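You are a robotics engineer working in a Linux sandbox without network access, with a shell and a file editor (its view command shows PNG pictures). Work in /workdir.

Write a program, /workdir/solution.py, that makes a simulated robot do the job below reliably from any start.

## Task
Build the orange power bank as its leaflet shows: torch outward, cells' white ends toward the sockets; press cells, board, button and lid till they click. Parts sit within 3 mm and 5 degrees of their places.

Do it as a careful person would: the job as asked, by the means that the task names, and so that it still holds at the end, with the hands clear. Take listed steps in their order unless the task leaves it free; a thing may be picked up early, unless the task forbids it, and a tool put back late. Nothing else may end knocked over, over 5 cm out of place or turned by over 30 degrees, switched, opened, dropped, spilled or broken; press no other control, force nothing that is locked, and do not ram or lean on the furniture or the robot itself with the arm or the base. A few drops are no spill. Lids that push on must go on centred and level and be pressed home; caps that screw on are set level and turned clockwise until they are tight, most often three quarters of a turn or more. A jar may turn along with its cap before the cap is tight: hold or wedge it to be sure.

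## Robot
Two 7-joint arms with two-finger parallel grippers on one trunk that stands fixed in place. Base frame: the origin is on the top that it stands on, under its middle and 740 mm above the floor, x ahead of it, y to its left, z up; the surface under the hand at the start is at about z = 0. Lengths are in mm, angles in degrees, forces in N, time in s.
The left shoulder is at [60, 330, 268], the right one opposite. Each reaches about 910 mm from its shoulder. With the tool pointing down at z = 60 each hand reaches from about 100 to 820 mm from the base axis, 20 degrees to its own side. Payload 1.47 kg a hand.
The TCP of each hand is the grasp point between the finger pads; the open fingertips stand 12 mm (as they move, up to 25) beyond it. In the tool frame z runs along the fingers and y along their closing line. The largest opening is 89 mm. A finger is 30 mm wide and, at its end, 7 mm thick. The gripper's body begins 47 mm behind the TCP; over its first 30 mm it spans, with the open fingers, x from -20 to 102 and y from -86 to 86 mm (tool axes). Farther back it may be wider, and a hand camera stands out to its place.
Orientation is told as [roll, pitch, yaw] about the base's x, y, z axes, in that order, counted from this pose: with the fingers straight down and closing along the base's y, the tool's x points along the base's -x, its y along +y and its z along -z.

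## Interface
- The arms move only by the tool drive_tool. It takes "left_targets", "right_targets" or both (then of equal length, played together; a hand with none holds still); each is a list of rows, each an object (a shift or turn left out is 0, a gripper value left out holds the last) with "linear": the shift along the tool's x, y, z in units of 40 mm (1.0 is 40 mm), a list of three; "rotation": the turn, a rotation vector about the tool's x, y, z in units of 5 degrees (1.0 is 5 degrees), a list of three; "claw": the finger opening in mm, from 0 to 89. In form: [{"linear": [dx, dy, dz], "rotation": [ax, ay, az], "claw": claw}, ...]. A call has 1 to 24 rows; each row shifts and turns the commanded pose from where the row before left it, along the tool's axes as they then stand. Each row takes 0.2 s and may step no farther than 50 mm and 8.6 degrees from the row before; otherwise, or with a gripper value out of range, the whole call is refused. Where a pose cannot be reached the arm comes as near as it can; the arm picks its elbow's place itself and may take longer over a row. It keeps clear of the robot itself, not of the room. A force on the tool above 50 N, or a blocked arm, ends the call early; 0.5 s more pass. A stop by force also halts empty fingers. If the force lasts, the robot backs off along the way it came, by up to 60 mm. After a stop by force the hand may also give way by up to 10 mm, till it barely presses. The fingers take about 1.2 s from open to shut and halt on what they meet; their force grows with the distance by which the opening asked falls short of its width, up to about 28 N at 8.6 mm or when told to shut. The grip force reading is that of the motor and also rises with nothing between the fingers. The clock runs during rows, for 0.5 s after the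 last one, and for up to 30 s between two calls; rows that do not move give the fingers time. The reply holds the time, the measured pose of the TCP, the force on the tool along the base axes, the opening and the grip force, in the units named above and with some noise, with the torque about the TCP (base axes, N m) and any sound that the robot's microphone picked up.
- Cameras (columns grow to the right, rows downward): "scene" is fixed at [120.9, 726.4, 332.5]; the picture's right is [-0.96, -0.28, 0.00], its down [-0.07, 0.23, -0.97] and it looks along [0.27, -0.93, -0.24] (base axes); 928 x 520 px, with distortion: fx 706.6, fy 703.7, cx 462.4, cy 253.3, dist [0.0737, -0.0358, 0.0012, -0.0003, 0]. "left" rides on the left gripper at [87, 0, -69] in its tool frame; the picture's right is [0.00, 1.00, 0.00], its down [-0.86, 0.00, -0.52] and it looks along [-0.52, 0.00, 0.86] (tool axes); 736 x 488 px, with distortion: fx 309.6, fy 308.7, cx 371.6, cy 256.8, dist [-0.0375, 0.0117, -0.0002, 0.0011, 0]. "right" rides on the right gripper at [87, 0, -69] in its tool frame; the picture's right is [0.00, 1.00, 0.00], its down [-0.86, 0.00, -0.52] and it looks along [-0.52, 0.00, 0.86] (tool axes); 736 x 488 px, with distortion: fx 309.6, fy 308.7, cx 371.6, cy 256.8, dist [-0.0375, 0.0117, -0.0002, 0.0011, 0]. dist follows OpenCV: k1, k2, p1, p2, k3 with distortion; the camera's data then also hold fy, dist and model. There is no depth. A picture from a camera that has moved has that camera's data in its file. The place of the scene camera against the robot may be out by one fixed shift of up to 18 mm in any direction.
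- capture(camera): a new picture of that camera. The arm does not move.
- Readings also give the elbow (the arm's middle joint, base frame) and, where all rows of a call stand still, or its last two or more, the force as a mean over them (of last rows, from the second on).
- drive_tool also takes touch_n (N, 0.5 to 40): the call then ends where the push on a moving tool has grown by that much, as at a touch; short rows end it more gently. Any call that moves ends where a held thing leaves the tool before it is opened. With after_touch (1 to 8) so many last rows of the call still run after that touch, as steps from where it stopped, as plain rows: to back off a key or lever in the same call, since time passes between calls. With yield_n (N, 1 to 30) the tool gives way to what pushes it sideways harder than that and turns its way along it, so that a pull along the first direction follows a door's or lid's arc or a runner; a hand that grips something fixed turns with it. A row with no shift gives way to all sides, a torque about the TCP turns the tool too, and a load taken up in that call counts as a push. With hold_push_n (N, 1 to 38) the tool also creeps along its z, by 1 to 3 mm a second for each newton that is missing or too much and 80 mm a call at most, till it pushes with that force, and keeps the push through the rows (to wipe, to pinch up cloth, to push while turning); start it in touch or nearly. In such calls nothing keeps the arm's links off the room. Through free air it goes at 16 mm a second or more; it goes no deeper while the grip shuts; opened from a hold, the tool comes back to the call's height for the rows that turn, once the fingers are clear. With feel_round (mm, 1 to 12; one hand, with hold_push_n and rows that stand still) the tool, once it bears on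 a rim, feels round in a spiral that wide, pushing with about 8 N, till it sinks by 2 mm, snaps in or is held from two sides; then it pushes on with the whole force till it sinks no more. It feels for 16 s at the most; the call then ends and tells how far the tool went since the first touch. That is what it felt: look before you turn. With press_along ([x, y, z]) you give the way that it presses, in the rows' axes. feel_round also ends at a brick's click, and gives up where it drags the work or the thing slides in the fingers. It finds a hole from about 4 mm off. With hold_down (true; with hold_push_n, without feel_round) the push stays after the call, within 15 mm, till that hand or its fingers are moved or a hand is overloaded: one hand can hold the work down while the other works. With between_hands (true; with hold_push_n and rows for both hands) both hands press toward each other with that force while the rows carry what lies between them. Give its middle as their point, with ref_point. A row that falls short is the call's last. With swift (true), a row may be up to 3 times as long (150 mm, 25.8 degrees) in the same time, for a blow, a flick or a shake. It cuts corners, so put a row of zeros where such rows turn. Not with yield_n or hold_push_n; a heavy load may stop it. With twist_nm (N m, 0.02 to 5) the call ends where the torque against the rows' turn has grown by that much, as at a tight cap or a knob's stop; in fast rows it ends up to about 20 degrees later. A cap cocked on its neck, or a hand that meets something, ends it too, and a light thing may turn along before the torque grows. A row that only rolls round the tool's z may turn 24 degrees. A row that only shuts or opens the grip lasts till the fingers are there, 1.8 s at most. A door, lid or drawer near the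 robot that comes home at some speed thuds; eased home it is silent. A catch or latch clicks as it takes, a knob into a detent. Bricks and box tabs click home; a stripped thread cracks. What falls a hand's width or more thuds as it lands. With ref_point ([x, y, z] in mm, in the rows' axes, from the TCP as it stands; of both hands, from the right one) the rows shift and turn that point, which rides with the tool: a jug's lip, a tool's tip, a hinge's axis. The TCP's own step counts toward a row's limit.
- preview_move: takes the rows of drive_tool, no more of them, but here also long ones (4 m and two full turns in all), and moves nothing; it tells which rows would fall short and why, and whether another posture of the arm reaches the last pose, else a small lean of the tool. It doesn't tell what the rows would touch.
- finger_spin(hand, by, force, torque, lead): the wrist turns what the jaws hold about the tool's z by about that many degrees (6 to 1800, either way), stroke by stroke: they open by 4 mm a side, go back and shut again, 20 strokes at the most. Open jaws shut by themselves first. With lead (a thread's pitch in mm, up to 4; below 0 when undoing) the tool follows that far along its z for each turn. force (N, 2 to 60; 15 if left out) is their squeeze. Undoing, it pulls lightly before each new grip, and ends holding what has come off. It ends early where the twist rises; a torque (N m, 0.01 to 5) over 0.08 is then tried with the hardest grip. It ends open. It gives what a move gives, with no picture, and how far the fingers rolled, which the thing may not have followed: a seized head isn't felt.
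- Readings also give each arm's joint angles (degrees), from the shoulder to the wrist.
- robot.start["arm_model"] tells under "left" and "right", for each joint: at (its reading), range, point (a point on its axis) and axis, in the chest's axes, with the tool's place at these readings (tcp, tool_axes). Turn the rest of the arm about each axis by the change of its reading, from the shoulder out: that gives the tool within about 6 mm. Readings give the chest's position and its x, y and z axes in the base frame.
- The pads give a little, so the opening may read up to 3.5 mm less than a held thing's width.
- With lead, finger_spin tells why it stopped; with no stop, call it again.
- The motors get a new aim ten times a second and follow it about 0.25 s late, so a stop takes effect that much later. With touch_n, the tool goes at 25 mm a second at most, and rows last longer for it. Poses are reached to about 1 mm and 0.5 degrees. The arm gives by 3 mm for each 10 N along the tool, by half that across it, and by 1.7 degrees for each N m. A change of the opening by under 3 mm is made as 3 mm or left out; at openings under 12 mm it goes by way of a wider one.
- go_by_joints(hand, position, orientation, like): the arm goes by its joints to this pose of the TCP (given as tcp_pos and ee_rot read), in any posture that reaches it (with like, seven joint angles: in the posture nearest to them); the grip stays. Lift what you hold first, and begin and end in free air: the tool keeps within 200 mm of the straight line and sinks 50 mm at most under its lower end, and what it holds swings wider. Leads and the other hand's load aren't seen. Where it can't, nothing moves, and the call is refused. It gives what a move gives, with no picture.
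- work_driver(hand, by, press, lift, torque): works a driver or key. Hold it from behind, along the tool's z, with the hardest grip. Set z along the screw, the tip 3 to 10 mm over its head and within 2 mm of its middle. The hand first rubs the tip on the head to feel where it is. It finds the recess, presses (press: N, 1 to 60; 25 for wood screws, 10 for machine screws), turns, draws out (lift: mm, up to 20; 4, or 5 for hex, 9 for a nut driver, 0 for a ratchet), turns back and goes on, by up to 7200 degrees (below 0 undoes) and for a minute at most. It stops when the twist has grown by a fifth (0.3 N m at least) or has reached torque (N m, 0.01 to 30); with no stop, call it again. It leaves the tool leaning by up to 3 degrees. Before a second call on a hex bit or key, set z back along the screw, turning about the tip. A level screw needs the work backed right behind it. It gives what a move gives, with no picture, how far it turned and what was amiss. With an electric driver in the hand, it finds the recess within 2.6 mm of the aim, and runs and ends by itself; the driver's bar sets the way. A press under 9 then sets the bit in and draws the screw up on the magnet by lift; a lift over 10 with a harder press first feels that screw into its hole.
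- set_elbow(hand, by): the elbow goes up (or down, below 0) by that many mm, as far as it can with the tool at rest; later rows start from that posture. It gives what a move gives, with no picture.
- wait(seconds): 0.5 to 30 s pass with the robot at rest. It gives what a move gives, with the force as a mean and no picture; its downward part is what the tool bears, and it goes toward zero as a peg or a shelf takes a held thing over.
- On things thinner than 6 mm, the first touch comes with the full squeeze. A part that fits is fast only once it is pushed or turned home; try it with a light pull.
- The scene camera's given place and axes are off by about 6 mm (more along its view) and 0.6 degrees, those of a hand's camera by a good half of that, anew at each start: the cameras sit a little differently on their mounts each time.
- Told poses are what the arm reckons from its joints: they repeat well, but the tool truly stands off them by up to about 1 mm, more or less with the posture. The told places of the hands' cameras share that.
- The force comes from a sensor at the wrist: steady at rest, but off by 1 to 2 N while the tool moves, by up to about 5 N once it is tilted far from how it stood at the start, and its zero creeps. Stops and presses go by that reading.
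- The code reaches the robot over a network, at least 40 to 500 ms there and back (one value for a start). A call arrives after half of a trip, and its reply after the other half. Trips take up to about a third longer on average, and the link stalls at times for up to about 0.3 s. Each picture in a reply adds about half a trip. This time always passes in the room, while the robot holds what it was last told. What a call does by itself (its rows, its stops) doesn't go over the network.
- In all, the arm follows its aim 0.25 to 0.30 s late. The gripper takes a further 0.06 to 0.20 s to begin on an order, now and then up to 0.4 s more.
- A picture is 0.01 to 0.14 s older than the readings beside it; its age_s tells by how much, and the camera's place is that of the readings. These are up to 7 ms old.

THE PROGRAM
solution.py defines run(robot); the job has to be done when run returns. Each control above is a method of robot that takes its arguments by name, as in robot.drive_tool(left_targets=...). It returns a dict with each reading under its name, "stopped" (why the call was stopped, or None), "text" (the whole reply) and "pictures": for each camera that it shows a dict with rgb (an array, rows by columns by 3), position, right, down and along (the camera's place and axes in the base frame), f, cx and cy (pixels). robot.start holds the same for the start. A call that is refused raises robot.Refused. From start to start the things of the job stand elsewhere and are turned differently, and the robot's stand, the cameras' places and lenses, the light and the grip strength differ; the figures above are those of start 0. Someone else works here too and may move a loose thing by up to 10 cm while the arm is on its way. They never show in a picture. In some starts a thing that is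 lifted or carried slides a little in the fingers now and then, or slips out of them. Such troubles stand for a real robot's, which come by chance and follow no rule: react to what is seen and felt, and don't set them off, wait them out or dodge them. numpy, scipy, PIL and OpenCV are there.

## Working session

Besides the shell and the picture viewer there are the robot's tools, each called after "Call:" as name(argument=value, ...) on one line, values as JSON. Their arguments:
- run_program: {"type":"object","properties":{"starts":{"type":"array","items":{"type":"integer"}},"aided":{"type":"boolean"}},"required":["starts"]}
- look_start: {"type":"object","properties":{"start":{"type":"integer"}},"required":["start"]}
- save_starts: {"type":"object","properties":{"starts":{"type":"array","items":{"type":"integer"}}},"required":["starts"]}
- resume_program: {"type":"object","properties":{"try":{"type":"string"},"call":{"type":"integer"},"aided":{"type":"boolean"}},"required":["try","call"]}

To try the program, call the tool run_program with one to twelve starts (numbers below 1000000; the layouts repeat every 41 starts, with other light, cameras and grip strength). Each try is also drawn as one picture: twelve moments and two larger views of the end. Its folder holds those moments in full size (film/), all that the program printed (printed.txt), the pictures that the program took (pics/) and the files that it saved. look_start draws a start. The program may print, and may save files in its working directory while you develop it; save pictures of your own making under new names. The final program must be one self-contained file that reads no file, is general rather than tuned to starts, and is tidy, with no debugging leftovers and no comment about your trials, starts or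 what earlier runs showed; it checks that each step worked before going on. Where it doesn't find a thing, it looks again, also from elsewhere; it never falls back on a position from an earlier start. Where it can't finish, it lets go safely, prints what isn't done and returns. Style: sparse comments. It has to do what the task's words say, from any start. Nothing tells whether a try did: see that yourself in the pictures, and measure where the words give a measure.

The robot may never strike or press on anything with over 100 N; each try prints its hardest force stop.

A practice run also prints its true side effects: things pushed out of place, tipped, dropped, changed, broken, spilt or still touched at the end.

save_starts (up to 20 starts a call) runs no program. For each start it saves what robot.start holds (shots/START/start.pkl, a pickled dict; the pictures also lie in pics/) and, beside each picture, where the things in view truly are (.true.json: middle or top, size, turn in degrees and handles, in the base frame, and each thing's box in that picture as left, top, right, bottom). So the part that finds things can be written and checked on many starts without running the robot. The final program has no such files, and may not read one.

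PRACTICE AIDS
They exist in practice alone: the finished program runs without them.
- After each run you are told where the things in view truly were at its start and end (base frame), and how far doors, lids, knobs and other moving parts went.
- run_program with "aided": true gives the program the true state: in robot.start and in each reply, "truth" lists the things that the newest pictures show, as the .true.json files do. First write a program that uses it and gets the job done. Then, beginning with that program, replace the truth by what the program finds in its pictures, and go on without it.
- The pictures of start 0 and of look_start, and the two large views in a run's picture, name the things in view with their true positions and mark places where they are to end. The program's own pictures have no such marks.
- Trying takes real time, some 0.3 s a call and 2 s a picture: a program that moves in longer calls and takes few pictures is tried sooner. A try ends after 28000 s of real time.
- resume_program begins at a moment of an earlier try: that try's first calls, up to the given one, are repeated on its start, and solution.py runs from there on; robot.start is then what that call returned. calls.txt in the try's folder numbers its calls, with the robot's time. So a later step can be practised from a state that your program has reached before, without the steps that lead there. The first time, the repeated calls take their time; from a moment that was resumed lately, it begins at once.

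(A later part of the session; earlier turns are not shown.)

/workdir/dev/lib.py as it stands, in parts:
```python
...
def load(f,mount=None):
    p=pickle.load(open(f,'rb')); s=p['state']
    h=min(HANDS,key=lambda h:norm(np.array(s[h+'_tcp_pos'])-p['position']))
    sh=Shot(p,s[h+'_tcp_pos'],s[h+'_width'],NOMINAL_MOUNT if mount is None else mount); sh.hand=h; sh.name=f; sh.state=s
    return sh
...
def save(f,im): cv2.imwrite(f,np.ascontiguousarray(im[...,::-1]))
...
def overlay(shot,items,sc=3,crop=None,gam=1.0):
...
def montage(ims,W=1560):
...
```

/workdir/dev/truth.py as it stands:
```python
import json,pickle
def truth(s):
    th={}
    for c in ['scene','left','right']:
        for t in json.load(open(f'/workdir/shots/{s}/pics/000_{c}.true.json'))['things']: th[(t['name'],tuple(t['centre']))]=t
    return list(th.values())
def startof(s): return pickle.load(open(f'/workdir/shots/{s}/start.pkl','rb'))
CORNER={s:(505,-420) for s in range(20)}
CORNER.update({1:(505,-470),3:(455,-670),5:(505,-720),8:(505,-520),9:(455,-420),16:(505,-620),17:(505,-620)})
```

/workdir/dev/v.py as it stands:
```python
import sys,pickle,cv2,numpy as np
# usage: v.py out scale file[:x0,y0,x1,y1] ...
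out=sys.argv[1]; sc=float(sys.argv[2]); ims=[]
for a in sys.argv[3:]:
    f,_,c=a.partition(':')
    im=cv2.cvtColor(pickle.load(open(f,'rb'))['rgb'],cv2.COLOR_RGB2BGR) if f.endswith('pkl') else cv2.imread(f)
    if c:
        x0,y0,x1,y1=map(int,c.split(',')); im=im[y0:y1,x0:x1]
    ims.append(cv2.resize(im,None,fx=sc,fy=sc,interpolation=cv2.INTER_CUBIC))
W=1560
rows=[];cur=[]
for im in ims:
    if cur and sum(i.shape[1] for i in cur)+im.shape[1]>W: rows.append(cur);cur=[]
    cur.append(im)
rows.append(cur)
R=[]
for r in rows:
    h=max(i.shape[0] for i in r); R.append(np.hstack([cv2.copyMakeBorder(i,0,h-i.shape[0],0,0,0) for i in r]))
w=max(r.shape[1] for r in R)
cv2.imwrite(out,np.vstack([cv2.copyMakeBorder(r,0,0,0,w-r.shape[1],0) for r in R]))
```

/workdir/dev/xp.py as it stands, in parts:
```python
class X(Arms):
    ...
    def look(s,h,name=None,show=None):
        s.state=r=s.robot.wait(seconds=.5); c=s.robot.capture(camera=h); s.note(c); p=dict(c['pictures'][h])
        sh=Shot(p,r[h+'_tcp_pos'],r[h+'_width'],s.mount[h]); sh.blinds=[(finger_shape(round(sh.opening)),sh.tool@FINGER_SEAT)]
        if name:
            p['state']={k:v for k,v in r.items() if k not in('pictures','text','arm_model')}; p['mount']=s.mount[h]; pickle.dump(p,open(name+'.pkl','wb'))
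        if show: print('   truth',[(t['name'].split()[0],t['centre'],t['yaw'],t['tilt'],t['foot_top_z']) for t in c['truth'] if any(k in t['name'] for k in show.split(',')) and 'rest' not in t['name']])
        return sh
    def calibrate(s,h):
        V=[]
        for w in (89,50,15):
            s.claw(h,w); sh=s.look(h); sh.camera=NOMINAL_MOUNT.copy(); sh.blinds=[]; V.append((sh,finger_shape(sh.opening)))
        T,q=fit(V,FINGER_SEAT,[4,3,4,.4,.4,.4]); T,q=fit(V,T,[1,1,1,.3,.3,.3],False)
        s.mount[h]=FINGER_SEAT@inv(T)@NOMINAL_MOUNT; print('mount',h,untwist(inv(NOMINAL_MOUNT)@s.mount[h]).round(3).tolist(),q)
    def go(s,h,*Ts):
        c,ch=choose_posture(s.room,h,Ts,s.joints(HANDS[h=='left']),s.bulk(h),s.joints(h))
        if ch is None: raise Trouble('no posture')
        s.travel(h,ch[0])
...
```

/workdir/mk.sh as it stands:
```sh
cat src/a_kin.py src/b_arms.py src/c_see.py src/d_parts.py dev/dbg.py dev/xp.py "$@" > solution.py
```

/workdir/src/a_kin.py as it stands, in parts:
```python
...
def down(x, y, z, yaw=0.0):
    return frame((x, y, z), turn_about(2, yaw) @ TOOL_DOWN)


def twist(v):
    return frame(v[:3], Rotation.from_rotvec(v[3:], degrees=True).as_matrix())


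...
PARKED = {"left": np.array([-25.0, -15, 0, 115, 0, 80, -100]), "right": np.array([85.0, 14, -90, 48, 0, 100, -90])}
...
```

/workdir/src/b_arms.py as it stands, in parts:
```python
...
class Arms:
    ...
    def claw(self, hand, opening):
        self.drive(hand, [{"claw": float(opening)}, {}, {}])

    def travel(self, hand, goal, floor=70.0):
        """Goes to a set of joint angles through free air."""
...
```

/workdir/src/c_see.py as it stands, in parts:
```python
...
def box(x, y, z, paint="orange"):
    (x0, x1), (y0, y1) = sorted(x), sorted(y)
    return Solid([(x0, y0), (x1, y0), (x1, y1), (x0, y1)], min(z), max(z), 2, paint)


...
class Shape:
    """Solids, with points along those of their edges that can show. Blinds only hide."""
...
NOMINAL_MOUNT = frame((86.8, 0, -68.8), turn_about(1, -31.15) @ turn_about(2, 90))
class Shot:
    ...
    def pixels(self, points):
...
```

```bash
cd /workdir; ls runs shots shots/0 shots/0/* start0 start0/pics; cat shots/0/*.true.json 2>/dev/null | head -c 200; ls shots/0/pics; python3 - <<'E'
import json,glob
for f in glob.glob('shots/0/**/*.true.json',recursive=True)[:1]:
    print(f); print(open(f).read()[:5000])
E
```

```text
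shots/0/start.pkl

runs:
002_start1
003_start0
004_start0
005_start0
006_start0
007_start5
008_start5
009_start12
009_start13
009_start18
010_start12
010_start13
010_start18
011_start54
011_start59
012_start13
013_start13
014_start13
015_start13

shots:
0
1
10
11
12
13
14
15
16
17
18
19
2
3
4
5
6
7
8
9

shots/0:
pics
start.pkl

shots/0/pics:
000_left.json
000_left.png
000_left.true.json
000_right.json
000_right.png
000_right.true.json
000_scene.json
000_scene.png
000_scene.true.json

start0:
pics

start0/pics:
000_left.json
000_left.png
000_right.json
000_right.png
000_scene.json
000_scene.png
000_left.json
000_left.png
000_left.true.json
000_right.json
000_right.png
000_right.true.json
000_scene.json
000_scene.png
000_scene.true.json
shots/0/pics/000_scene.true.json
{"time_s": 0.0, "things": [{"name": "orange bank shell", "centre": [265.0, -91.0, 6.0], "size": [188.0, 46.0, 12.0], "yaw": -22.0, "tilt": 0, "foot_top_z": [0.0, 12.0], "box": [473, 310, 622, 353]}, {"name": "white torch plate", "centre": [197.0, -272.0, 15.0], "size": [2.0, 41.0, 21.0], "yaw": -84.0, "tilt": 0, "foot_top_z": [4.0, 25.0], "box": [596, 282, 626, 294]}, {"name": "blue contact plate", "centre": [200.0, -310.0, 15.0], "size": [2.0, 41.0, 21.0], "yaw": -84.0, "tilt": 0, "foot_top_z": [4.0, 25.0], "box": [596, 275, 625, 285]}, {"name": "black socket plate", "centre": [204.0, -348.0, 15.0], "size": [2.0, 41.0, 21.0], "yaw": -84.0, "tilt": 0, "foot_top_z": [4.0, 25.0], "box": [596, 268, 624, 277]}, {"name": "grey foam pad", "centre": [414.0, -305.0, 15.0], "size": [64.0, 39.0, 3.0], "yaw": -90.0, "tilt": 0, "foot_top_z": [13.0, 16.0], "box": [457, 266, 490, 280]}, {"name": "grey foam pad", "centre": [476.0, -305.0, 15.0], "size": [64.0, 39.0, 3.0], "yaw": -90.0, "tilt": 0, "foot_top_z": [13.0, 16.0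], "box": [419, 263, 454, 277]}, {"name": "green battery cell", "centre": [274.0, 172.0, 9.0], "size": [64.0, 18.0, 18.0], "yaw": -159.0, "tilt": 0, "foot_top_z": [0.0, 18.0], "box": [450, 419, 522, 444]}, {"name": "green battery cell", "centre": [124.0, -39.0, 9.0], "size": [64.0, 18.0, 18.0], "yaw": 173.0, "tilt": 108, "foot_top_z": [-2.0, 21.0], "box": [629, 348, 692, 372]}, {"name": "green battery cell", "centre": [203.0, -30.0, 9.0], "size": [64.0, 18.0, 18.0], "yaw": -18.0, "tilt": 62, "foot_top_z": [-3.0, 22.0], "box": [560, 342, 618, 370]}, {"name": "green battery cell", "centre": [360.0, 73.0, 9.0], "size": [64.0, 18.0, 18.0], "yaw": -111.0, "tilt": 0, "foot_top_z": [0.0, 18.0], "box": [404, 359, 455, 395]}, {"name": "red power board", "centre": [299.0, -207.0, 17.0], "size": [30.0, 39.0, 8.0], "yaw": -82.0, "tilt": 0, "foot_top_z": [13.0, 21.0], "box": [519, 290, 548, 302]}, {"name": "yellow push button", "centre": [342.0, -270.0, 7.0], "size": [12.0, 12.0, 14.0], "yaw": -123.0, "tilt": 0, "foot_top_z": [0.0, 14.0], "box": [509, 282, 518, 293]}, {"name": "orange bank lid", "centre": [449.0, -82.0, 7.0], "size": [188.0, 46.0, 15.0], "yaw": -71.0, "tilt": 0, "foot_top_z": [0.0, 15.0], "box": [381, 294, 422, 356]}, {"name": "foam pad rest", "centre": [445.0, -305.0, 7.0], "size": [70.0, 104.0, 13.0], "yaw": -90.0, "tilt": 0, "foot_top_z": [0.0, 13.0], "box": [418, 271, 491, 289]}, {"name": "power board rest", "centre": [299.0, -206.0, 7.0], "size": [48.0, 56.0, 13.0], "yaw": -82.0, "tilt": 0, "foot_top_z": [0.0, 13.0], "box": [513, 299, 553, 313]}, {"name": "leaflet", "centre": [615.0, -147.0, 133.0], "size": [420.0, 193.0, 265.0], "yaw": -91.0, "tilt": 0, "foot_top_z": [0.0, 265.0], "box": [156, 108, 423, 366]}]}
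```

View /workdir/start0/pics/000_scene.png

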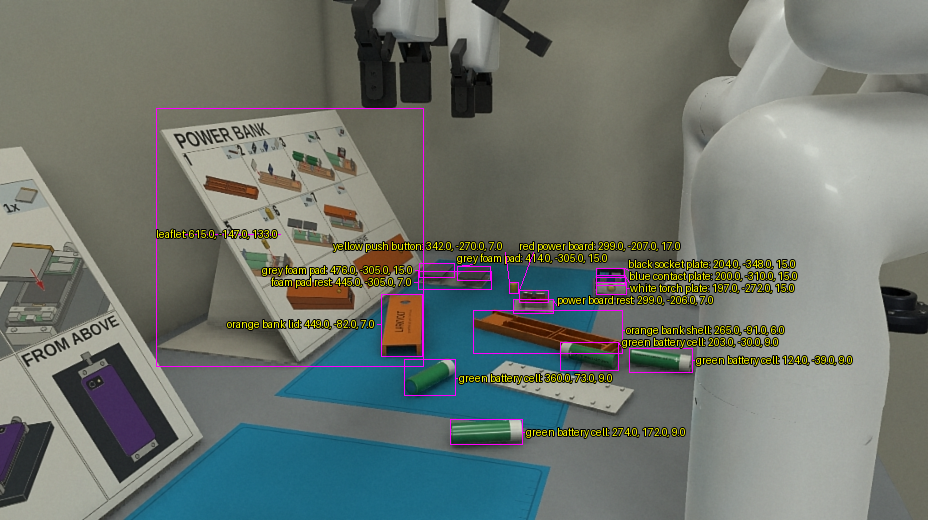

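View /workdir/start0/pics/000_right.png

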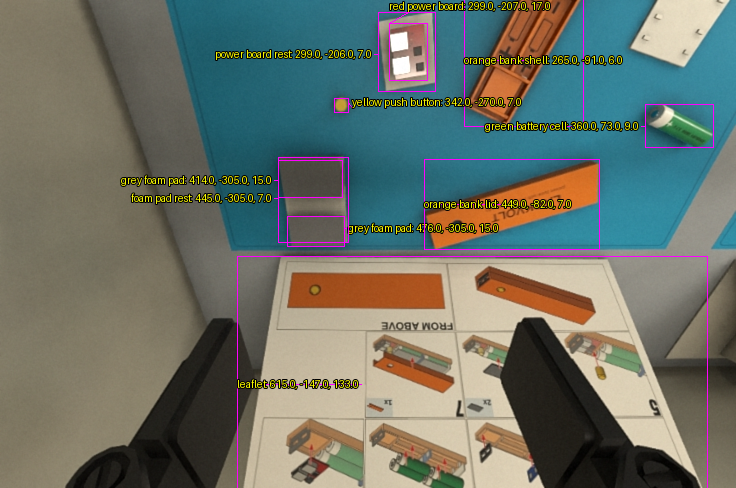

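```bash
cd /workdir; ls runs/014_start13; tail -30 runs/014_start13/calls.txt | cut -c1-150; cat runs/014_start13/printed.txt | cut -c1-260 | tail -40; python3 - <<'E'
import sys; sys.path.insert(0,'dev')
from truth import *
for t in truth(13): print(t['name'],t['centre'],t['yaw'],t['size'])
E
```

```text
calls.txt
cell0_a.pkl
cell0_b.pkl
cell0_c.pkl
cell0_d.pkl
cell0_e.pkl
cell1_a.pkl
cell1_b.pkl
cell1_c.pkl
cell1_d.pkl
cell1_e.pkl
film
film.png
log.txt
pics
plates.pkl
printed.txt
solution.py
135 196.6 s capture
136 198.6 s drive_tool
137 200.2 s drive_tool
138 201.4 s wait
139 201.7 s capture
140 203.6 s drive_tool
141 205.1 s drive_tool
142 206.3 s wait
143 206.6 s capture
144 208.6 s drive_tool
145 209.8 s drive_tool
146 213.2 s drive_tool
147 214.4 s drive_tool
148 215.6 s drive_tool
149 216.8 s drive_tool
150 218.1 s drive_tool
151 219.3 s drive_tool
152 220.5 s drive_tool
153 221.7 s drive_tool
154 222.9 s drive_tool
155 224.1 s drive_tool
156 225.4 s drive_tool
157 226.6 s drive_tool
158 227.8 s drive_tool
159 229.0 s drive_tool
160 230.3 s drive_tool
161 232.3 s drive_tool
162 233.6 s wait
163 233.8 s capture
164 235.9 s drive_tool
   truth [('orange', [308.0, -130.0, 6.0], -84.0, 0, [0.0, 12.0]), ('green', [313.0, -76.0, 12.0], -84.0, 2, [3.0, 22.0]), ('green', [93.0, -171.0, 9.0], -26.0, 22, [-3.0, 21.0]), ('green', [99.0, 48.0, 9.0], 109.0, 0, [0.0, 18.0]), ('green', [470.0, -33.0, 9.
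cell [ 164.17 -216.42    9.32  -25.92    0.  ] 0.0029966984015579318
#63 at tip z 7.5 err [-0.02 -0.35 -0.22] F [ 0.3 -0.4  0. ] M [0.07, 0.05, 0.03] w 32.0 g 0.0 []
#64 shut tip z 7.1 err [-0.02 -0.35 -0.22] F [ 0.2 -0.2  0. ] M [0.05, 0.03, 0.04] w 12.0 g 0.0 []
#65 up tip z 56.7 err [ 0.24 -0.03  0.18] F [ 0.2 -0.3  0. ] M [0.06, 0.03, 0.03] w 12.0 g 0.1 []
shell [ 307.33 -130.57    0.7   -84.03    0.01] 0.8784173739865655
   truth [('green', [313.0, -76.0, 12.0], -84.0, 2, [3.0, 22.0]), ('green', [93.0, -171.0, 9.0], -26.0, 22, [-3.0, 21.0]), ('green', [99.0, 48.0, 9.0], 109.0, 0, [0.0, 18.0]), ('green', [470.0, -33.0, 9.0], -89.0, 0, [0.0, 18.0])]
in hand [-0.61 -0.01  0.06 -0.   -0.9  -0.05] 0.0633150348979354
#72 down tip z 21.5 err [ -0.47   0.1  -11.74   0.1    0.1   -0.13] F [0.6 0.  0.1] M [0.01, 0.08, 0.03] w 12.0 g 0.1 []
   truth [('green', [313.0, -76.0, 12.0], -84.0, 2, [3.0, 22.0]), ('green', [93.0, -171.0, 9.0], -26.0, 22, [-3.0, 21.0]), ('green', [99.0, 48.0, 9.0], 109.0, 0, [0.0, 18.0]), ('green', [470.0, -33.0, 9.0], -89.0, 0, [0.0, 18.0])]
#75 open tip z 21.5 err [-0.57  0.09 -0.24] F [0.6 0.  0. ] M [0.0, 0.09, 0.03] w 22.8 g 0.1 []
   truth [('orange', [308.0, -130.0, 6.0], -84.0, 0, [0.0, 12.0]), ('green', [313.0, -76.0, 12.0], -84.0, 2, [3.0, 22.0]), ('green', [93.0, -171.0, 9.0], -26.0, 22, [-3.0, 21.0]), ('green', [99.0, 48.0, 9.0], 109.0, 0, [0.0, 18.0]), ('green', [470.0, -33.0, 9.
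#81 touch tip z 18.9 err [-0.19  0.23  2.57  0.1   0.1  -0.13] F [ 0.2 -0.2 -0.1] M [0.04, 0.03, 0.04] w 0.0 g 22.6 []
#82 press tip z 17.5 err [-0.28  0.22  3.97  0.1   0.1  -0.13] F [ 0.3 -0.2 -0.3] M [0.04, 0.05, 0.04] w 0.0 g 23.0 []
#83 press tip z 16.7 err [-0.57  0.09  4.77  0.1   0.1  -0.13] F [ 0.2 -0.4  0. ] M [0.07, 0.04, 0.03] w 0.0 g 22.5 []
#84 press tip z 15.6 err [-0.35 -0.09  5.87  0.1   0.1  -0.13] F [ 0.3 -0.4  0. ] M [0.08, 0.05, 0.03] w 0.0 g 22.3 []
#85 press tip z 14.6 err [-0.47  0.1   6.87  0.1   0.1  -0.13] F [0. 0. 0.] M [0.01, 0.01, 0.04] w 0.0 g 22.9 []
#86 press tip z 13.6 err [-0.47  0.1   7.87  0.1   0.1  -0.13] F [ 0.2 -0.4  0. ] M [0.08, 0.03, 0.03] w 0.0 g 23.2 []
#87 press tip z 12.7 err [-0.38  0.21  8.77  0.1   0.1  -0.13] F [ 0.2 -0.3 -0.3] M [0.06, 0.04, 0.05] w 0.0 g 22.9 []
#88 press tip z 11.3 err [-0.37  0.11 10.17  0.1   0.1  -0.13] F [0.3 0.1 0. ] M [0.01, 0.05, 0.03] w 0.0 g 22.7 []
#89 press tip z 10.4 err [-0.36  0.01 11.07  0.1   0.1  -0.13] F [ 0.3 -0.1  0.3] M [0.02, 0.04, 0.03] w 0.0 g 22.7 []
#90 press tip z 9.5 err [-0.47  0.1  11.97  0.1   0.1  -0.13] F [ 0.1 -0.2  0. ] M [0.04, 0.02, 0.04] w 0.0 g 22.8 []
#91 press tip z 8.4 err [-0.28  0.22 13.07  0.1   0.1  -0.13] F [ 0.1 -0.2 -0.2] M [0.05, 0.02, 0.03] w 0.0 g 22.5 []
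#92 press tip z 7.2 err [-0.47  0.1  14.27  0.1   0.1  -0.13] F [ 0.2 -0.3 -0.2] M [0.06, 0.04, 0.03] w 0.0 g 22.7 []
#93 press tip z 6.4 err [-0.48  0.2  15.07  0.1   0.1  -0.13] F [ 0.3 -0.4  0.1] M [0.07, 0.05, 0.03] w 0.0 g 22.6 []
#94 press tip z 5.1 err [-0.59  0.29 16.37  0.1   0.1  -0.13] F [ 0.2 -0.3  0.1] M [0.05, 0.03, 0.04] w 0.0 g 23.1 []
#95 press tip z 4.6 err [-0.38  0.21 16.87  0.1   0.1  -0.13] F [ 0.5 -0.3  0.4] M [0.05, 0.09, 0.03] w 0.0 g 22.6 []
   truth [('orange', [308.0, -130.0, 6.0], -84.0, 0, [0.0, 12.0]), ('green', [313.0, -76.0, 12.0], -84.0, 2, [3.0, 22.0]), ('green', [93.0, -171.0, 9.0], -26.0, 22, [-3.0, 21.0]), ('green', [99.0, 48.0, 9.0], 109.0, 0, [0.0, 18.0]), ('green', [470.0, -33.0, 9.
Traceback (most recent call last):
  File "solution.py", line 823, in run
    A.go(h,raised(P@G,30),P@G); a=A.look(h,f'cell{k}_a')
    ~~~~^^^^^^^^^^^^^^^^^^^^^^
  File "solution.py", line 794, in go
    if ch is None: raise Trouble('no posture')
                   ^^^^^^^^^^^^^^^^^^^^^^^^^^^
<run_path>.Trouble: no posture
orange bank shell [309.0, -130.0, 6.0] -84.0 [188.0, 46.0, 12.0]
white torch plate [256.0, -257.0, 15.0] -89.0 [2.0, 41.0, 21.0]
blue contact plate [256.0, -295.0, 15.0] -89.0 [2.0, 41.0, 21.0]
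black socket plate [257.0, -333.0, 15.0] -89.0 [2.0, 41.0, 21.0]
grey foam pad [413.0, -298.0, 15.0] -88.0 [64.0, 39.0, 3.0]
grey foam pad [475.0, -296.0, 15.0] -88.0 [64.0, 39.0, 3.0]
green battery cell [165.0, -217.0, 9.0] -26.0 [64.0, 18.0, 18.0]
green battery cell [99.0, 48.0, 9.0] 109.0 [64.0, 18.0, 18.0]
green battery cell [470.0, -33.0, 9.0] -89.0 [64.0, 18.0, 18.0]
red power board [331.0, -306.0, 17.0] -86.0 [30.0, 39.0, 8.0]
yellow push button [303.0, -379.0, 7.0] -65.0 [12.0, 12.0, 14.0]
orange bank lid [402.0, -137.0, 7.0] -96.0 [188.0, 46.0, 15.0]
leaflet [619.0, -112.0, 133.0] -89.0 [420.0, 193.0, 265.0]
white cell rest [305.0, 45.0, 3.0] -90.0 [60.0, 150.0, 6.0]
power board rest [331.0, -305.0, 7.0] -86.0 [48.0, 56.0, 13.0]
grey plate rest [256.0, -295.0, 5.0] -89.0 [104.0, 52.0, 10.0]
```

```bash
cd /workdir; cat > dev/e11.py <<'E'
def run(robot):
    A=X(robot); A.travel('right',PARKED['right']); h='left'
    A.go(h,down(280,100,160,0)); A.calibrate(h); A.claw(h,89)
    for k,(x,y,z,yaw) in enumerate([(170,0,70,180),(60,170,90,-100),(150,-110,80,150)]):
        try:
            A.go(h,down(x,y,z,yaw)); A.look(h,f'mast{k}')
        except Trouble as e: print(k,e)
E
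sh mk.sh dev/e11.py
```

```text
(no output)
```

Call:
run_program(starts=[13], aided=true)

```text
start 13: the program ran to its end; ended at 33 s after 19 calls; force stops 0; side effects: none; picture: runs/016_start13/film.png
truly, at the start (base frame, mm): orange bank shell middle [309.0, -130.0, 6.0], turned -84.0 degrees; white torch plate middle [256.0, -257.0, 15.0], turned -89.0 degrees; blue contact plate middle [256.0, -295.0, 15.0], turned -89.0 degrees; black socket plate middle [257.0, -333.0, 15.0], turned -89.0 degrees; grey foam pad middle [413.0, -298.0, 15.0], turned -88.0 degrees; grey foam pad middle [475.0, -296.0, 15.0], turned -88.0 degrees; green battery cell middle [165.0, -217.0, 9.0], turned -26.0 degrees; green battery cell middle [99.0, 48.0, 9.0], turned 109.0 degrees; green battery cell middle [470.0, -33.0, 9.0], turned -89.0 degrees; red power board middle [331.0, -306.0, 17.0], turned -86.0 degrees; yellow push button middle [303.0, -379.0, 7.0], turned -65.0 degrees; orange bank lid middle [402.0, -137.0, 7.0], turned -96.0 degrees; leaflet middle [619.0, -112.0, 133.0], turned -89.0 degrees; white cell rest middle [305.0, 45.0, 3.0], turned -90.0 degrees; power board rest middle [331.0, -305.0, 7.0], turned -86.0 degrees; grey plate rest middle [256.0, -295.0, 5.0], turned -89.0 degrees
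truly, at the end (base frame, mm): orange bank shell middle [309.0, -130.0, 6.0], turned -84.0 degrees; blue contact plate middle [256.0, -295.0, 15.0], turned -89.0 degrees; black socket plate middle [257.0, -333.0, 15.0], turned -89.0 degrees; grey foam pad middle [413.0, -298.0, 15.0], turned -88.0 degrees; grey foam pad middle [475.0, -296.0, 15.0], turned -88.0 degrees; green battery cell middle [169.0, -139.0, 9.0], turned -113.0 degrees; green battery cell middle [165.0, -217.0, 9.0], turned -26.0 degrees; red power board middle [331.0, -306.0, 17.0], turned -86.0 degrees; yellow push button middle [303.0, -379.0, 7.0], turned -65.0 degrees; grey plate rest middle [256.0, -295.0, 5.0], turned -89.0 degrees; white cell rest middle [305.0, 45.0, 3.0], turned -90.0 degrees; power board rest middle [331.0, -305.0, 7.0], turned -86.0 degrees; foam pad rest middle [444.0, -297.0, 7.0], turned -88.0 degrees
mount left [-2.475, -2.097, 1.404, -0.185, -0.109, -0.169] 0.9811861992095514
1 no posture
```

```bash
cd /workdir; cat > dev/g1.py <<'E'
exec(open('/workdir/dev/lib.py').read())
ims=[]
for k in (0,2):
    p=pickle.load(open(f'runs/016_start13/mast{k}.pkl','rb')); sh=load(f'runs/016_start13/mast{k}.pkl',p['mount'])
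    im=sh.rgb.astype('u1').copy()
    for z in (0,50,100):
        a=np.linspace(0,6.28,40); P=np.c_[30*np.cos(a),30*np.sin(a),a*0+z]
        for u in sh.pixels(P): cv2.circle(im,tuple(u.astype(int).tolist()),1,(255,0,0),-1)
    ims.append(im)
save('pics/t.png',montage(ims))
E
python3 dev/g1.py
```

```text
(no output)
```

View /workdir/pics/t.png

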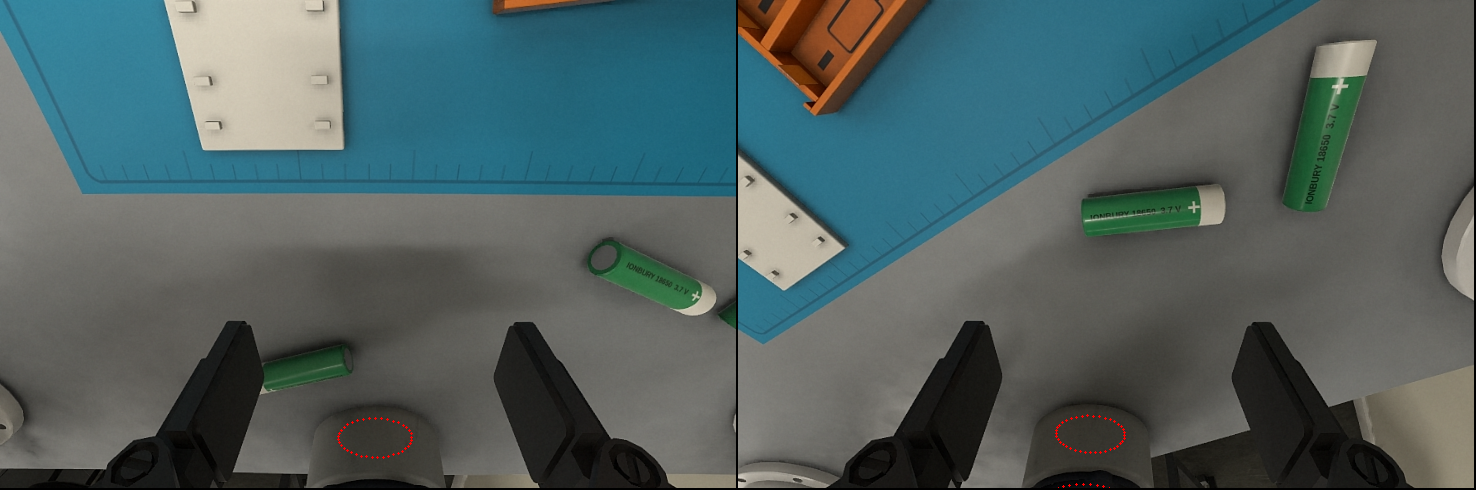

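```bash
cd /workdir; cat > dev/e11.py <<'E'
def run(robot):
    A=X(robot); A.travel('right',PARKED['right']); h='left'; A.mount[h]=NOMINAL_MOUNT@twist(np.array([-2.491, -2.114, 1.422, -0.196, -0.101, -0.175]))
    for k,(x,y,z,yaw,p) in enumerate([(150,0,150,180,-35),(90,120,150,-125,-35),(90,-120,150,125,-35),(130,80,170,-150,-30)]):
        try:
            A.go(h,down(x,y,z,yaw)@twist(np.array([0,0,0,0,p,0.]))); A.look(h,f'mast{k}')
        except Trouble as e: print(k,e)
E
sh mk.sh dev/e11.py
```

```text
(no output)
```

Call:
resume_program(try="016_start13", call=12)

```text
start 13: the program ran to its end; ended at 47 s after 16 calls; force stops 0; side effects: none; picture: runs/017_start13/film.png
truly, at the start (base frame, mm): orange bank shell middle [309.0, -130.0, 6.0], turned -84.0 degrees; white torch plate middle [256.0, -257.0, 15.0], turned -89.0 degrees; blue contact plate middle [256.0, -295.0, 15.0], turned -89.0 degrees; black socket plate middle [257.0, -333.0, 15.0], turned -89.0 degrees; grey foam pad middle [413.0, -298.0, 15.0], turned -88.0 degrees; grey foam pad middle [475.0, -296.0, 15.0], turned -88.0 degrees; green battery cell middle [165.0, -217.0, 9.0], turned -26.0 degrees; green battery cell middle [99.0, 48.0, 9.0], turned 109.0 degrees; green battery cell middle [470.0, -33.0, 9.0], turned -89.0 degrees; red power board middle [331.0, -306.0, 17.0], turned -86.0 degrees; yellow push button middle [303.0, -379.0, 7.0], turned -65.0 degrees; orange bank lid middle [402.0, -137.0, 7.0], turned -96.0 degrees; leaflet middle [619.0, -112.0, 133.0], turned -89.0 degrees; white cell rest middle [305.0, 45.0, 3.0], turned -90.0 degrees; power board rest middle [331.0, -305.0, 7.0], turned -86.0 degrees; grey plate rest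 middle [256.0, -295.0, 5.0], turned -89.0 degrees
truly, at the end (base frame, mm): blue contact plate middle [256.0, -295.0, 15.0], turned -89.0 degrees; black socket plate middle [257.0, -333.0, 15.0], turned -89.0 degrees; grey foam pad middle [413.0, -298.0, 15.0], turned -88.0 degrees; grey foam pad middle [475.0, -296.0, 15.0], turned -88.0 degrees; green battery cell middle [169.0, -139.0, 9.0], turned -113.0 degrees; green battery cell middle [165.0, -217.0, 9.0], turned -26.0 degrees; green battery cell middle [99.0, 48.0, 9.0], turned 109.0 degrees; red power board middle [331.0, -306.0, 17.0], turned -86.0 degrees; yellow push button middle [303.0, -379.0, 7.0], turned -65.0 degrees; white cell rest middle [305.0, 45.0, 3.0], turned -90.0 degrees; grey plate rest middle [256.0, -295.0, 5.0], turned -89.0 degrees; purple back cover middle [325.0, 450.0, 35.0], turned -90.0 degrees; clamped phone middle [329.0, 450.0, 19.0], turned -90.0 degrees
```

```bash
cd /workdir; cat > dev/g1.py <<'E'
exec(open('/workdir/dev/lib.py').read())
ims=[]
for k in range(4):
    p=pickle.load(open(f'runs/017_start13/mast{k}.pkl','rb')); sh=load(f'runs/017_start13/mast{k}.pkl',p['mount'])
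    im=(255*(sh.rgb/255)**.6).astype('u1').copy()
    for z,r in ((0,48),(35,48),(60,30),(90,30),(120,22),(150,22)):
        a=np.linspace(0,6.28,40); P=np.c_[r*np.cos(a),r*np.sin(a),a*0+z]
        for u in sh.pixels(P): cv2.circle(im,tuple(u.astype(int).tolist()),1,(255,0,0),-1)
    cv2.circle(im,tuple(sh.pixels(np.array([45,0,70.])).astype(int).tolist()),3,(0,255,0),-1)
    ims.append(im[120:,150:590])
save('pics/t.png',montage(ims,900))
E
python3 dev/g1.py
```

```text
(no output)
```

View /workdir/pics/t.png

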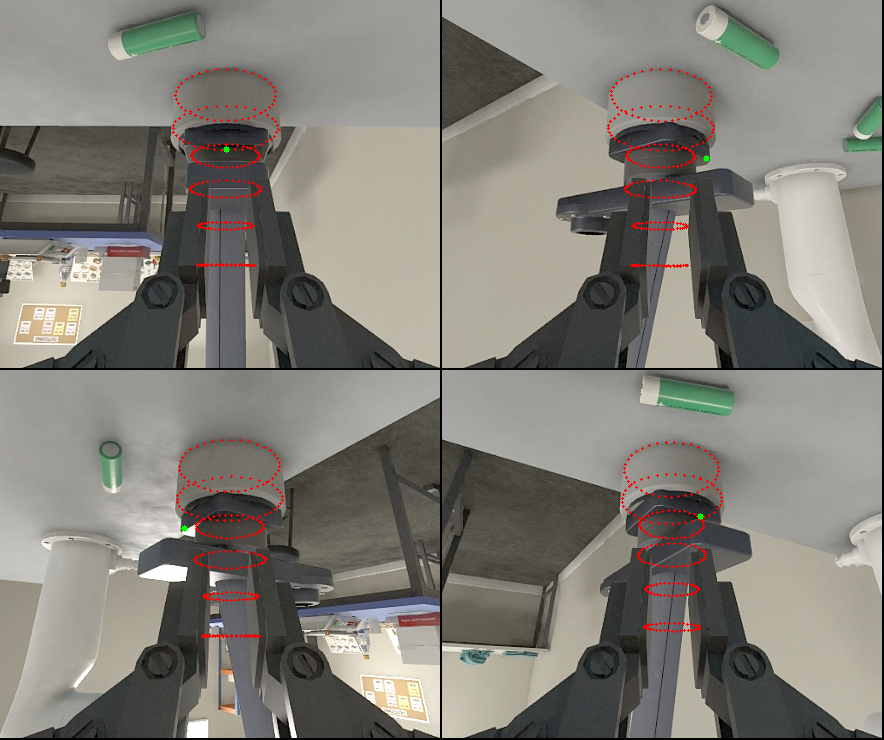

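```bash
cd /workdir; cat > dev/g1.py <<'E'
exec(open('/workdir/dev/lib.py').read())
ims=[]
B=Shape([box((-110,68),(-25,25),(78,95)),box((-28,2),(-15,15),(95,250))],5)
for k in range(4):
    p=pickle.load(open(f'runs/017_start13/mast{k}.pkl','rb')); sh=load(f'runs/017_start13/mast{k}.pkl',p['mount'])
    ims.append(overlay(sh,[(B,np.eye(4))],2,(240,220,500,420),.6))
save('pics/t.png',montage(ims,1100))
E
python3 dev/g1.py
```

```text
(no output)
```

View /workdir/pics/t.png

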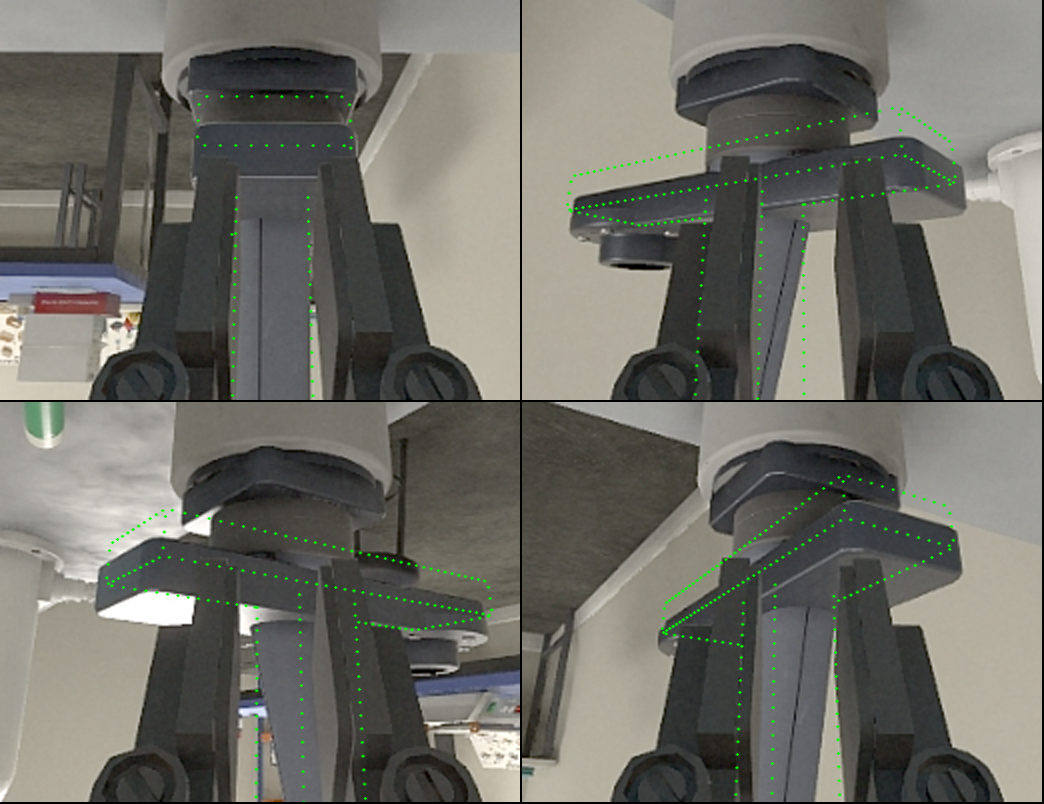

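```bash
cd /workdir; ls runs/010_start13 runs/010_start12 runs/011_start54 | tr '\n' ' '; python3 dev/v.py pics/t.png 1.6 $(ls runs/010_start1*/pad*.pkl runs/010_start1*/board*.pkl | head -6 | sed 's/$/:210,110,530,380/')
```

```text
runs/010_start12: cal_left_0.pkl cal_left_1.pkl cal_left_10.pkl cal_left_11.pkl cal_left_12.pkl cal_left_13.pkl cal_left_14.pkl cal_left_2.pkl cal_left_3.pkl cal_left_4.pkl cal_left_5.pkl cal_left_6.pkl cal_left_7.pkl cal_left_8.pkl cal_left_9.pkl cal_right_0.pkl cal_right_1.pkl cal_right_10.pkl cal_right_11.pkl cal_right_12.pkl cal_right_13.pkl cal_right_14.pkl cal_right_2.pkl cal_right_3.pkl cal_right_4.pkl cal_right_5.pkl cal_right_6.pkl cal_right_7.pkl cal_right_8.pkl cal_right_9.pkl calls.txt film film.png fin_left_15.pkl fin_left_3.pkl fin_left_30.pkl fin_left_50.pkl fin_left_70.pkl fin_left_89.pkl fin_right_15.pkl fin_right_3.pkl fin_right_30.pkl fin_right_50.pkl fin_right_70.pkl fin_right_89.pkl log.txt pics printed.txt solution.py truth.json  runs/010_start13: cal_left_0.pkl cal_left_1.pkl cal_left_10.pkl cal_left_11.pkl cal_left_12.pkl cal_left_13.pkl cal_left_14.pkl cal_left_2.pkl cal_left_3.pkl cal_left_4.pkl cal_left_5.pkl cal_left_6.pkl cal_left_7.pkl cal_left_8.pkl cal_left_9.pkl cal_right_0.pkl cal_right_1.pkl cal_right_10.pkl cal_right_11.pkl cal_right_12.pkl cal_right_13.pkl cal_right_14.pkl cal_right_2.pkl cal_right_3.pkl cal_right_4.pkl cal_right_5.pkl cal_right_6.pkl cal_right_7.pkl cal_right_8.pkl cal_right_9.pkl calls.txt film film.png fin_left_15.pkl fin_left_3.pkl fin_left_30.pkl fin_left_50.pkl fin_left_70.pkl fin_left_89.pkl fin_right_15.pkl fin_right_3.pkl fin_right_30.pkl fin_right_50.pkl fin_right_70.pkl fin_right_89.pkl log.txt pics printed.txt solution.py truth.json  runs/011_start54: black_0_0.pkl black_180_0.pkl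 black_225_0.pkl black_270_0.pkl black_45_0.pkl black_90_0.pkl blue_0_0.pkl blue_180_0.pkl blue_225_0.pkl blue_270_0.pkl blue_45_0.pkl blue_90_0.pkl blue_90_28.pkl calls.txt far-300.pkl far-50.pkl film film.png fin_left_15.pkl fin_left_50.pkl fin_left_89.pkl green_0_0.pkl green_180_0.pkl green_225_0.pkl green_270_0.pkl green_270_28.pkl green_45_0.pkl green_90_0.pkl grey_270_28.pkl log.txt orange_0_0.pkl orange_180_0.pkl orange_225_0.pkl orange_270_0.pkl orange_270_28.pkl orange_45_0.pkl orange_90_0.pkl orange_90_28.pkl pics printed.txt red_0_0.pkl red_180_0.pkl red_225_0.pkl red_270_0.pkl red_270_28.pkl red_45_0.pkl red_90_0.pkl solution.py truth.json white_0_0.pkl white_180_0.pkl white_225_0.pkl white_270_0.pkl white_45_0.pkl white_90_0.pkl white_90_28.pkl ls: cannot access 'runs/010_start1*/pad*.pkl': No such file or directory
ls: cannot access 'runs/010_start1*/board*.pkl': No such file or directory
Traceback (most recent call last):
  File "/workdir/dev/v.py", line 18, in <module>
    h=max(i.shape[0] for i in r); R.append(np.hstack([cv2.copyMakeBorder(i,0,h-i.shape[0],0,0,0) for i in r]))
ValueError: max() iterable argument is empty
```

View /workdir/pics/t.png

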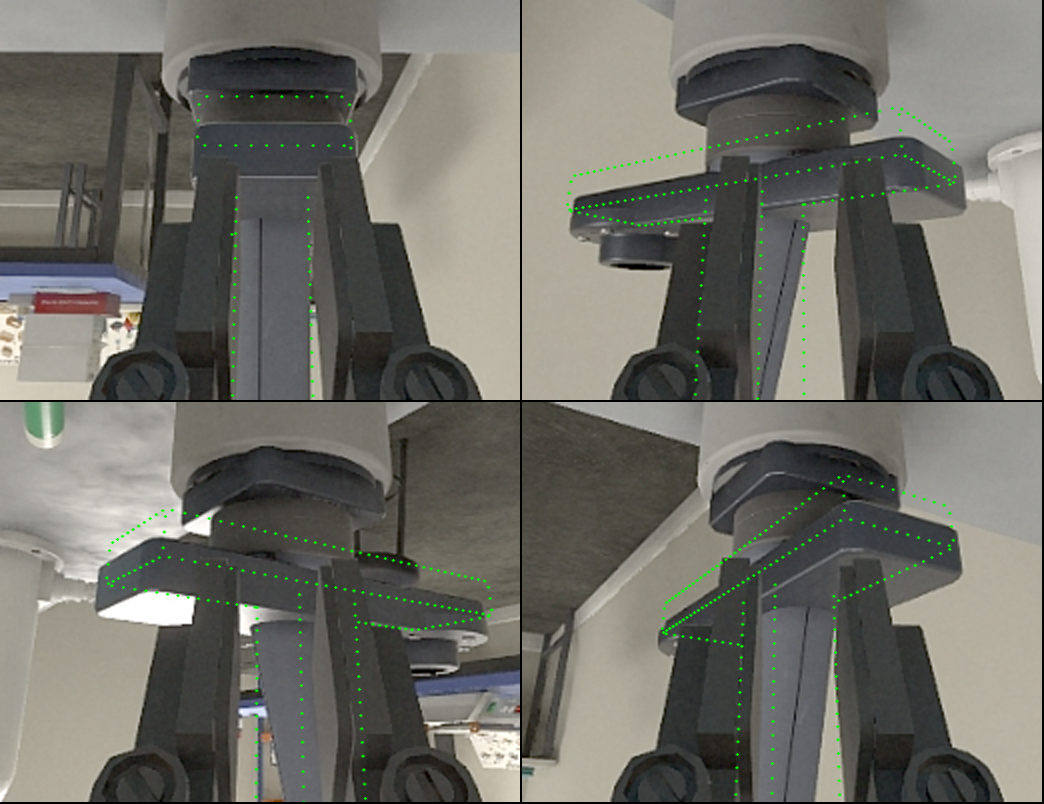

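```bash
cd /workdir; python3 dev/v.py pics/t.png 1.2 runs/011_start54/{grey_270_28,red_270_28,red_0_0}.pkl:160,110,580,400 runs/011_start59/{grey*,red_90_0,white_0_0}.pkl:160,110,580,400; ls runs/011_start59 | tr '\n' ' '
```

```text
black_0_0.pkl black_180_0.pkl black_225_0.pkl black_270_0.pkl black_45_0.pkl black_90_0.pkl blue_0_0.pkl blue_180_0.pkl blue_225_0.pkl blue_270_0.pkl blue_45_0.pkl blue_90_0.pkl calls.txt far-300.pkl far-50.pkl film film.png fin_left_15.pkl fin_left_50.pkl fin_left_89.pkl green_0_0.pkl green_180_0.pkl green_225_0.pkl green_270_0.pkl green_270_28.pkl green_45_0.pkl green_90_0.pkl green_90_28.pkl log.txt orange_0_0.pkl orange_180_0.pkl orange_225_0.pkl orange_270_0.pkl orange_270_28.pkl orange_45_0.pkl orange_90_0.pkl orange_90_28.pkl pics printed.txt red_0_0.pkl red_180_0.pkl red_225_0.pkl red_270_0.pkl red_270_28.pkl red_45_0.pkl red_90_0.pkl solution.py truth.json white_0_0.pkl white_180_0.pkl white_225_0.pkl white_270_0.pkl white_45_0.pkl white_90_0.pkl white_90_28.pkl yellow_225_0.pkl yellow_270_0.pkl yellow_270_28.pkl yellow_45_0.pkl yellow_90_0.pkl Traceback (most recent call last):
  File "/workdir/dev/v.py", line 6, in <module>
    im=cv2.cvtColor(pickle.load(open(f,'rb'))['rgb'],cv2.COLOR_RGB2BGR) if f.endswith('pkl') else cv2.imread(f)
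                                ~~~~^^^^^^^^
FileNotFoundError: [Errno 2] No such file or directory: 'runs/011_start59/grey*.pkl'
```

View /workdir/pics/t.png

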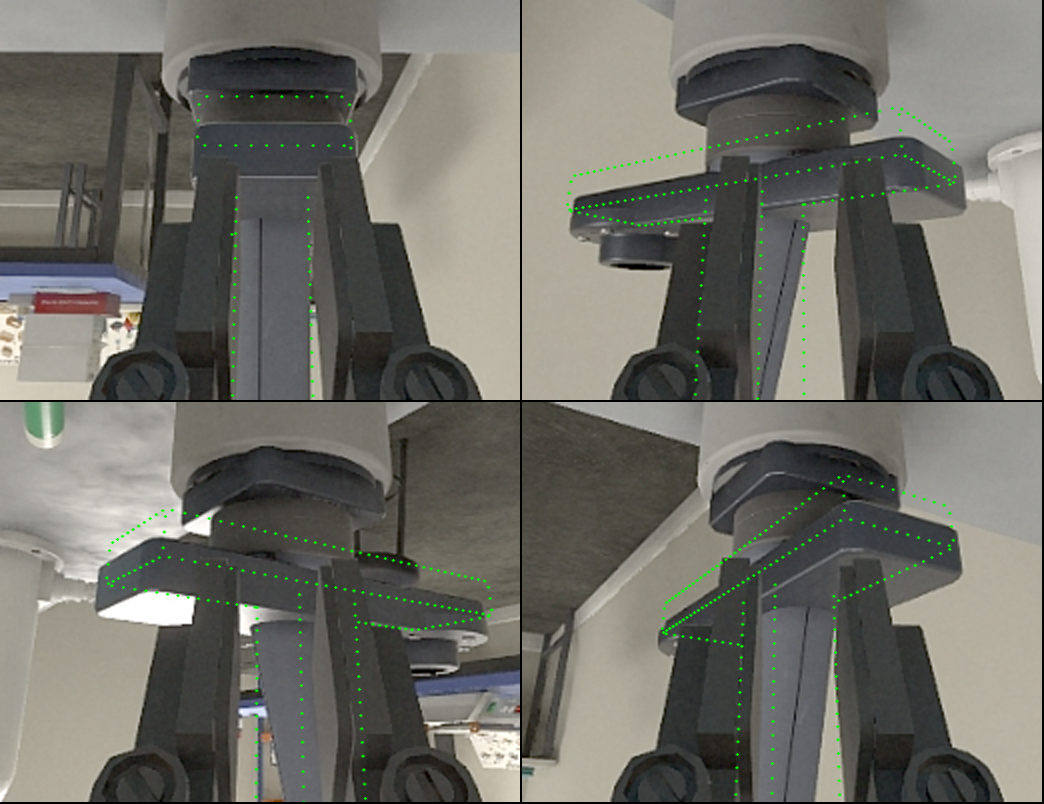

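```bash
cd /workdir; rm pics/t.png; python3 dev/v.py pics/t.png 1.2 runs/011_start54/{grey_270_28,red_270_28,red_0_0}.pkl:160,110,580,400 runs/011_start59/{yellow_270_28,red_90_0,white_0_0}.pkl:160,110,580,400 && echo ok
```

```text
ok
```

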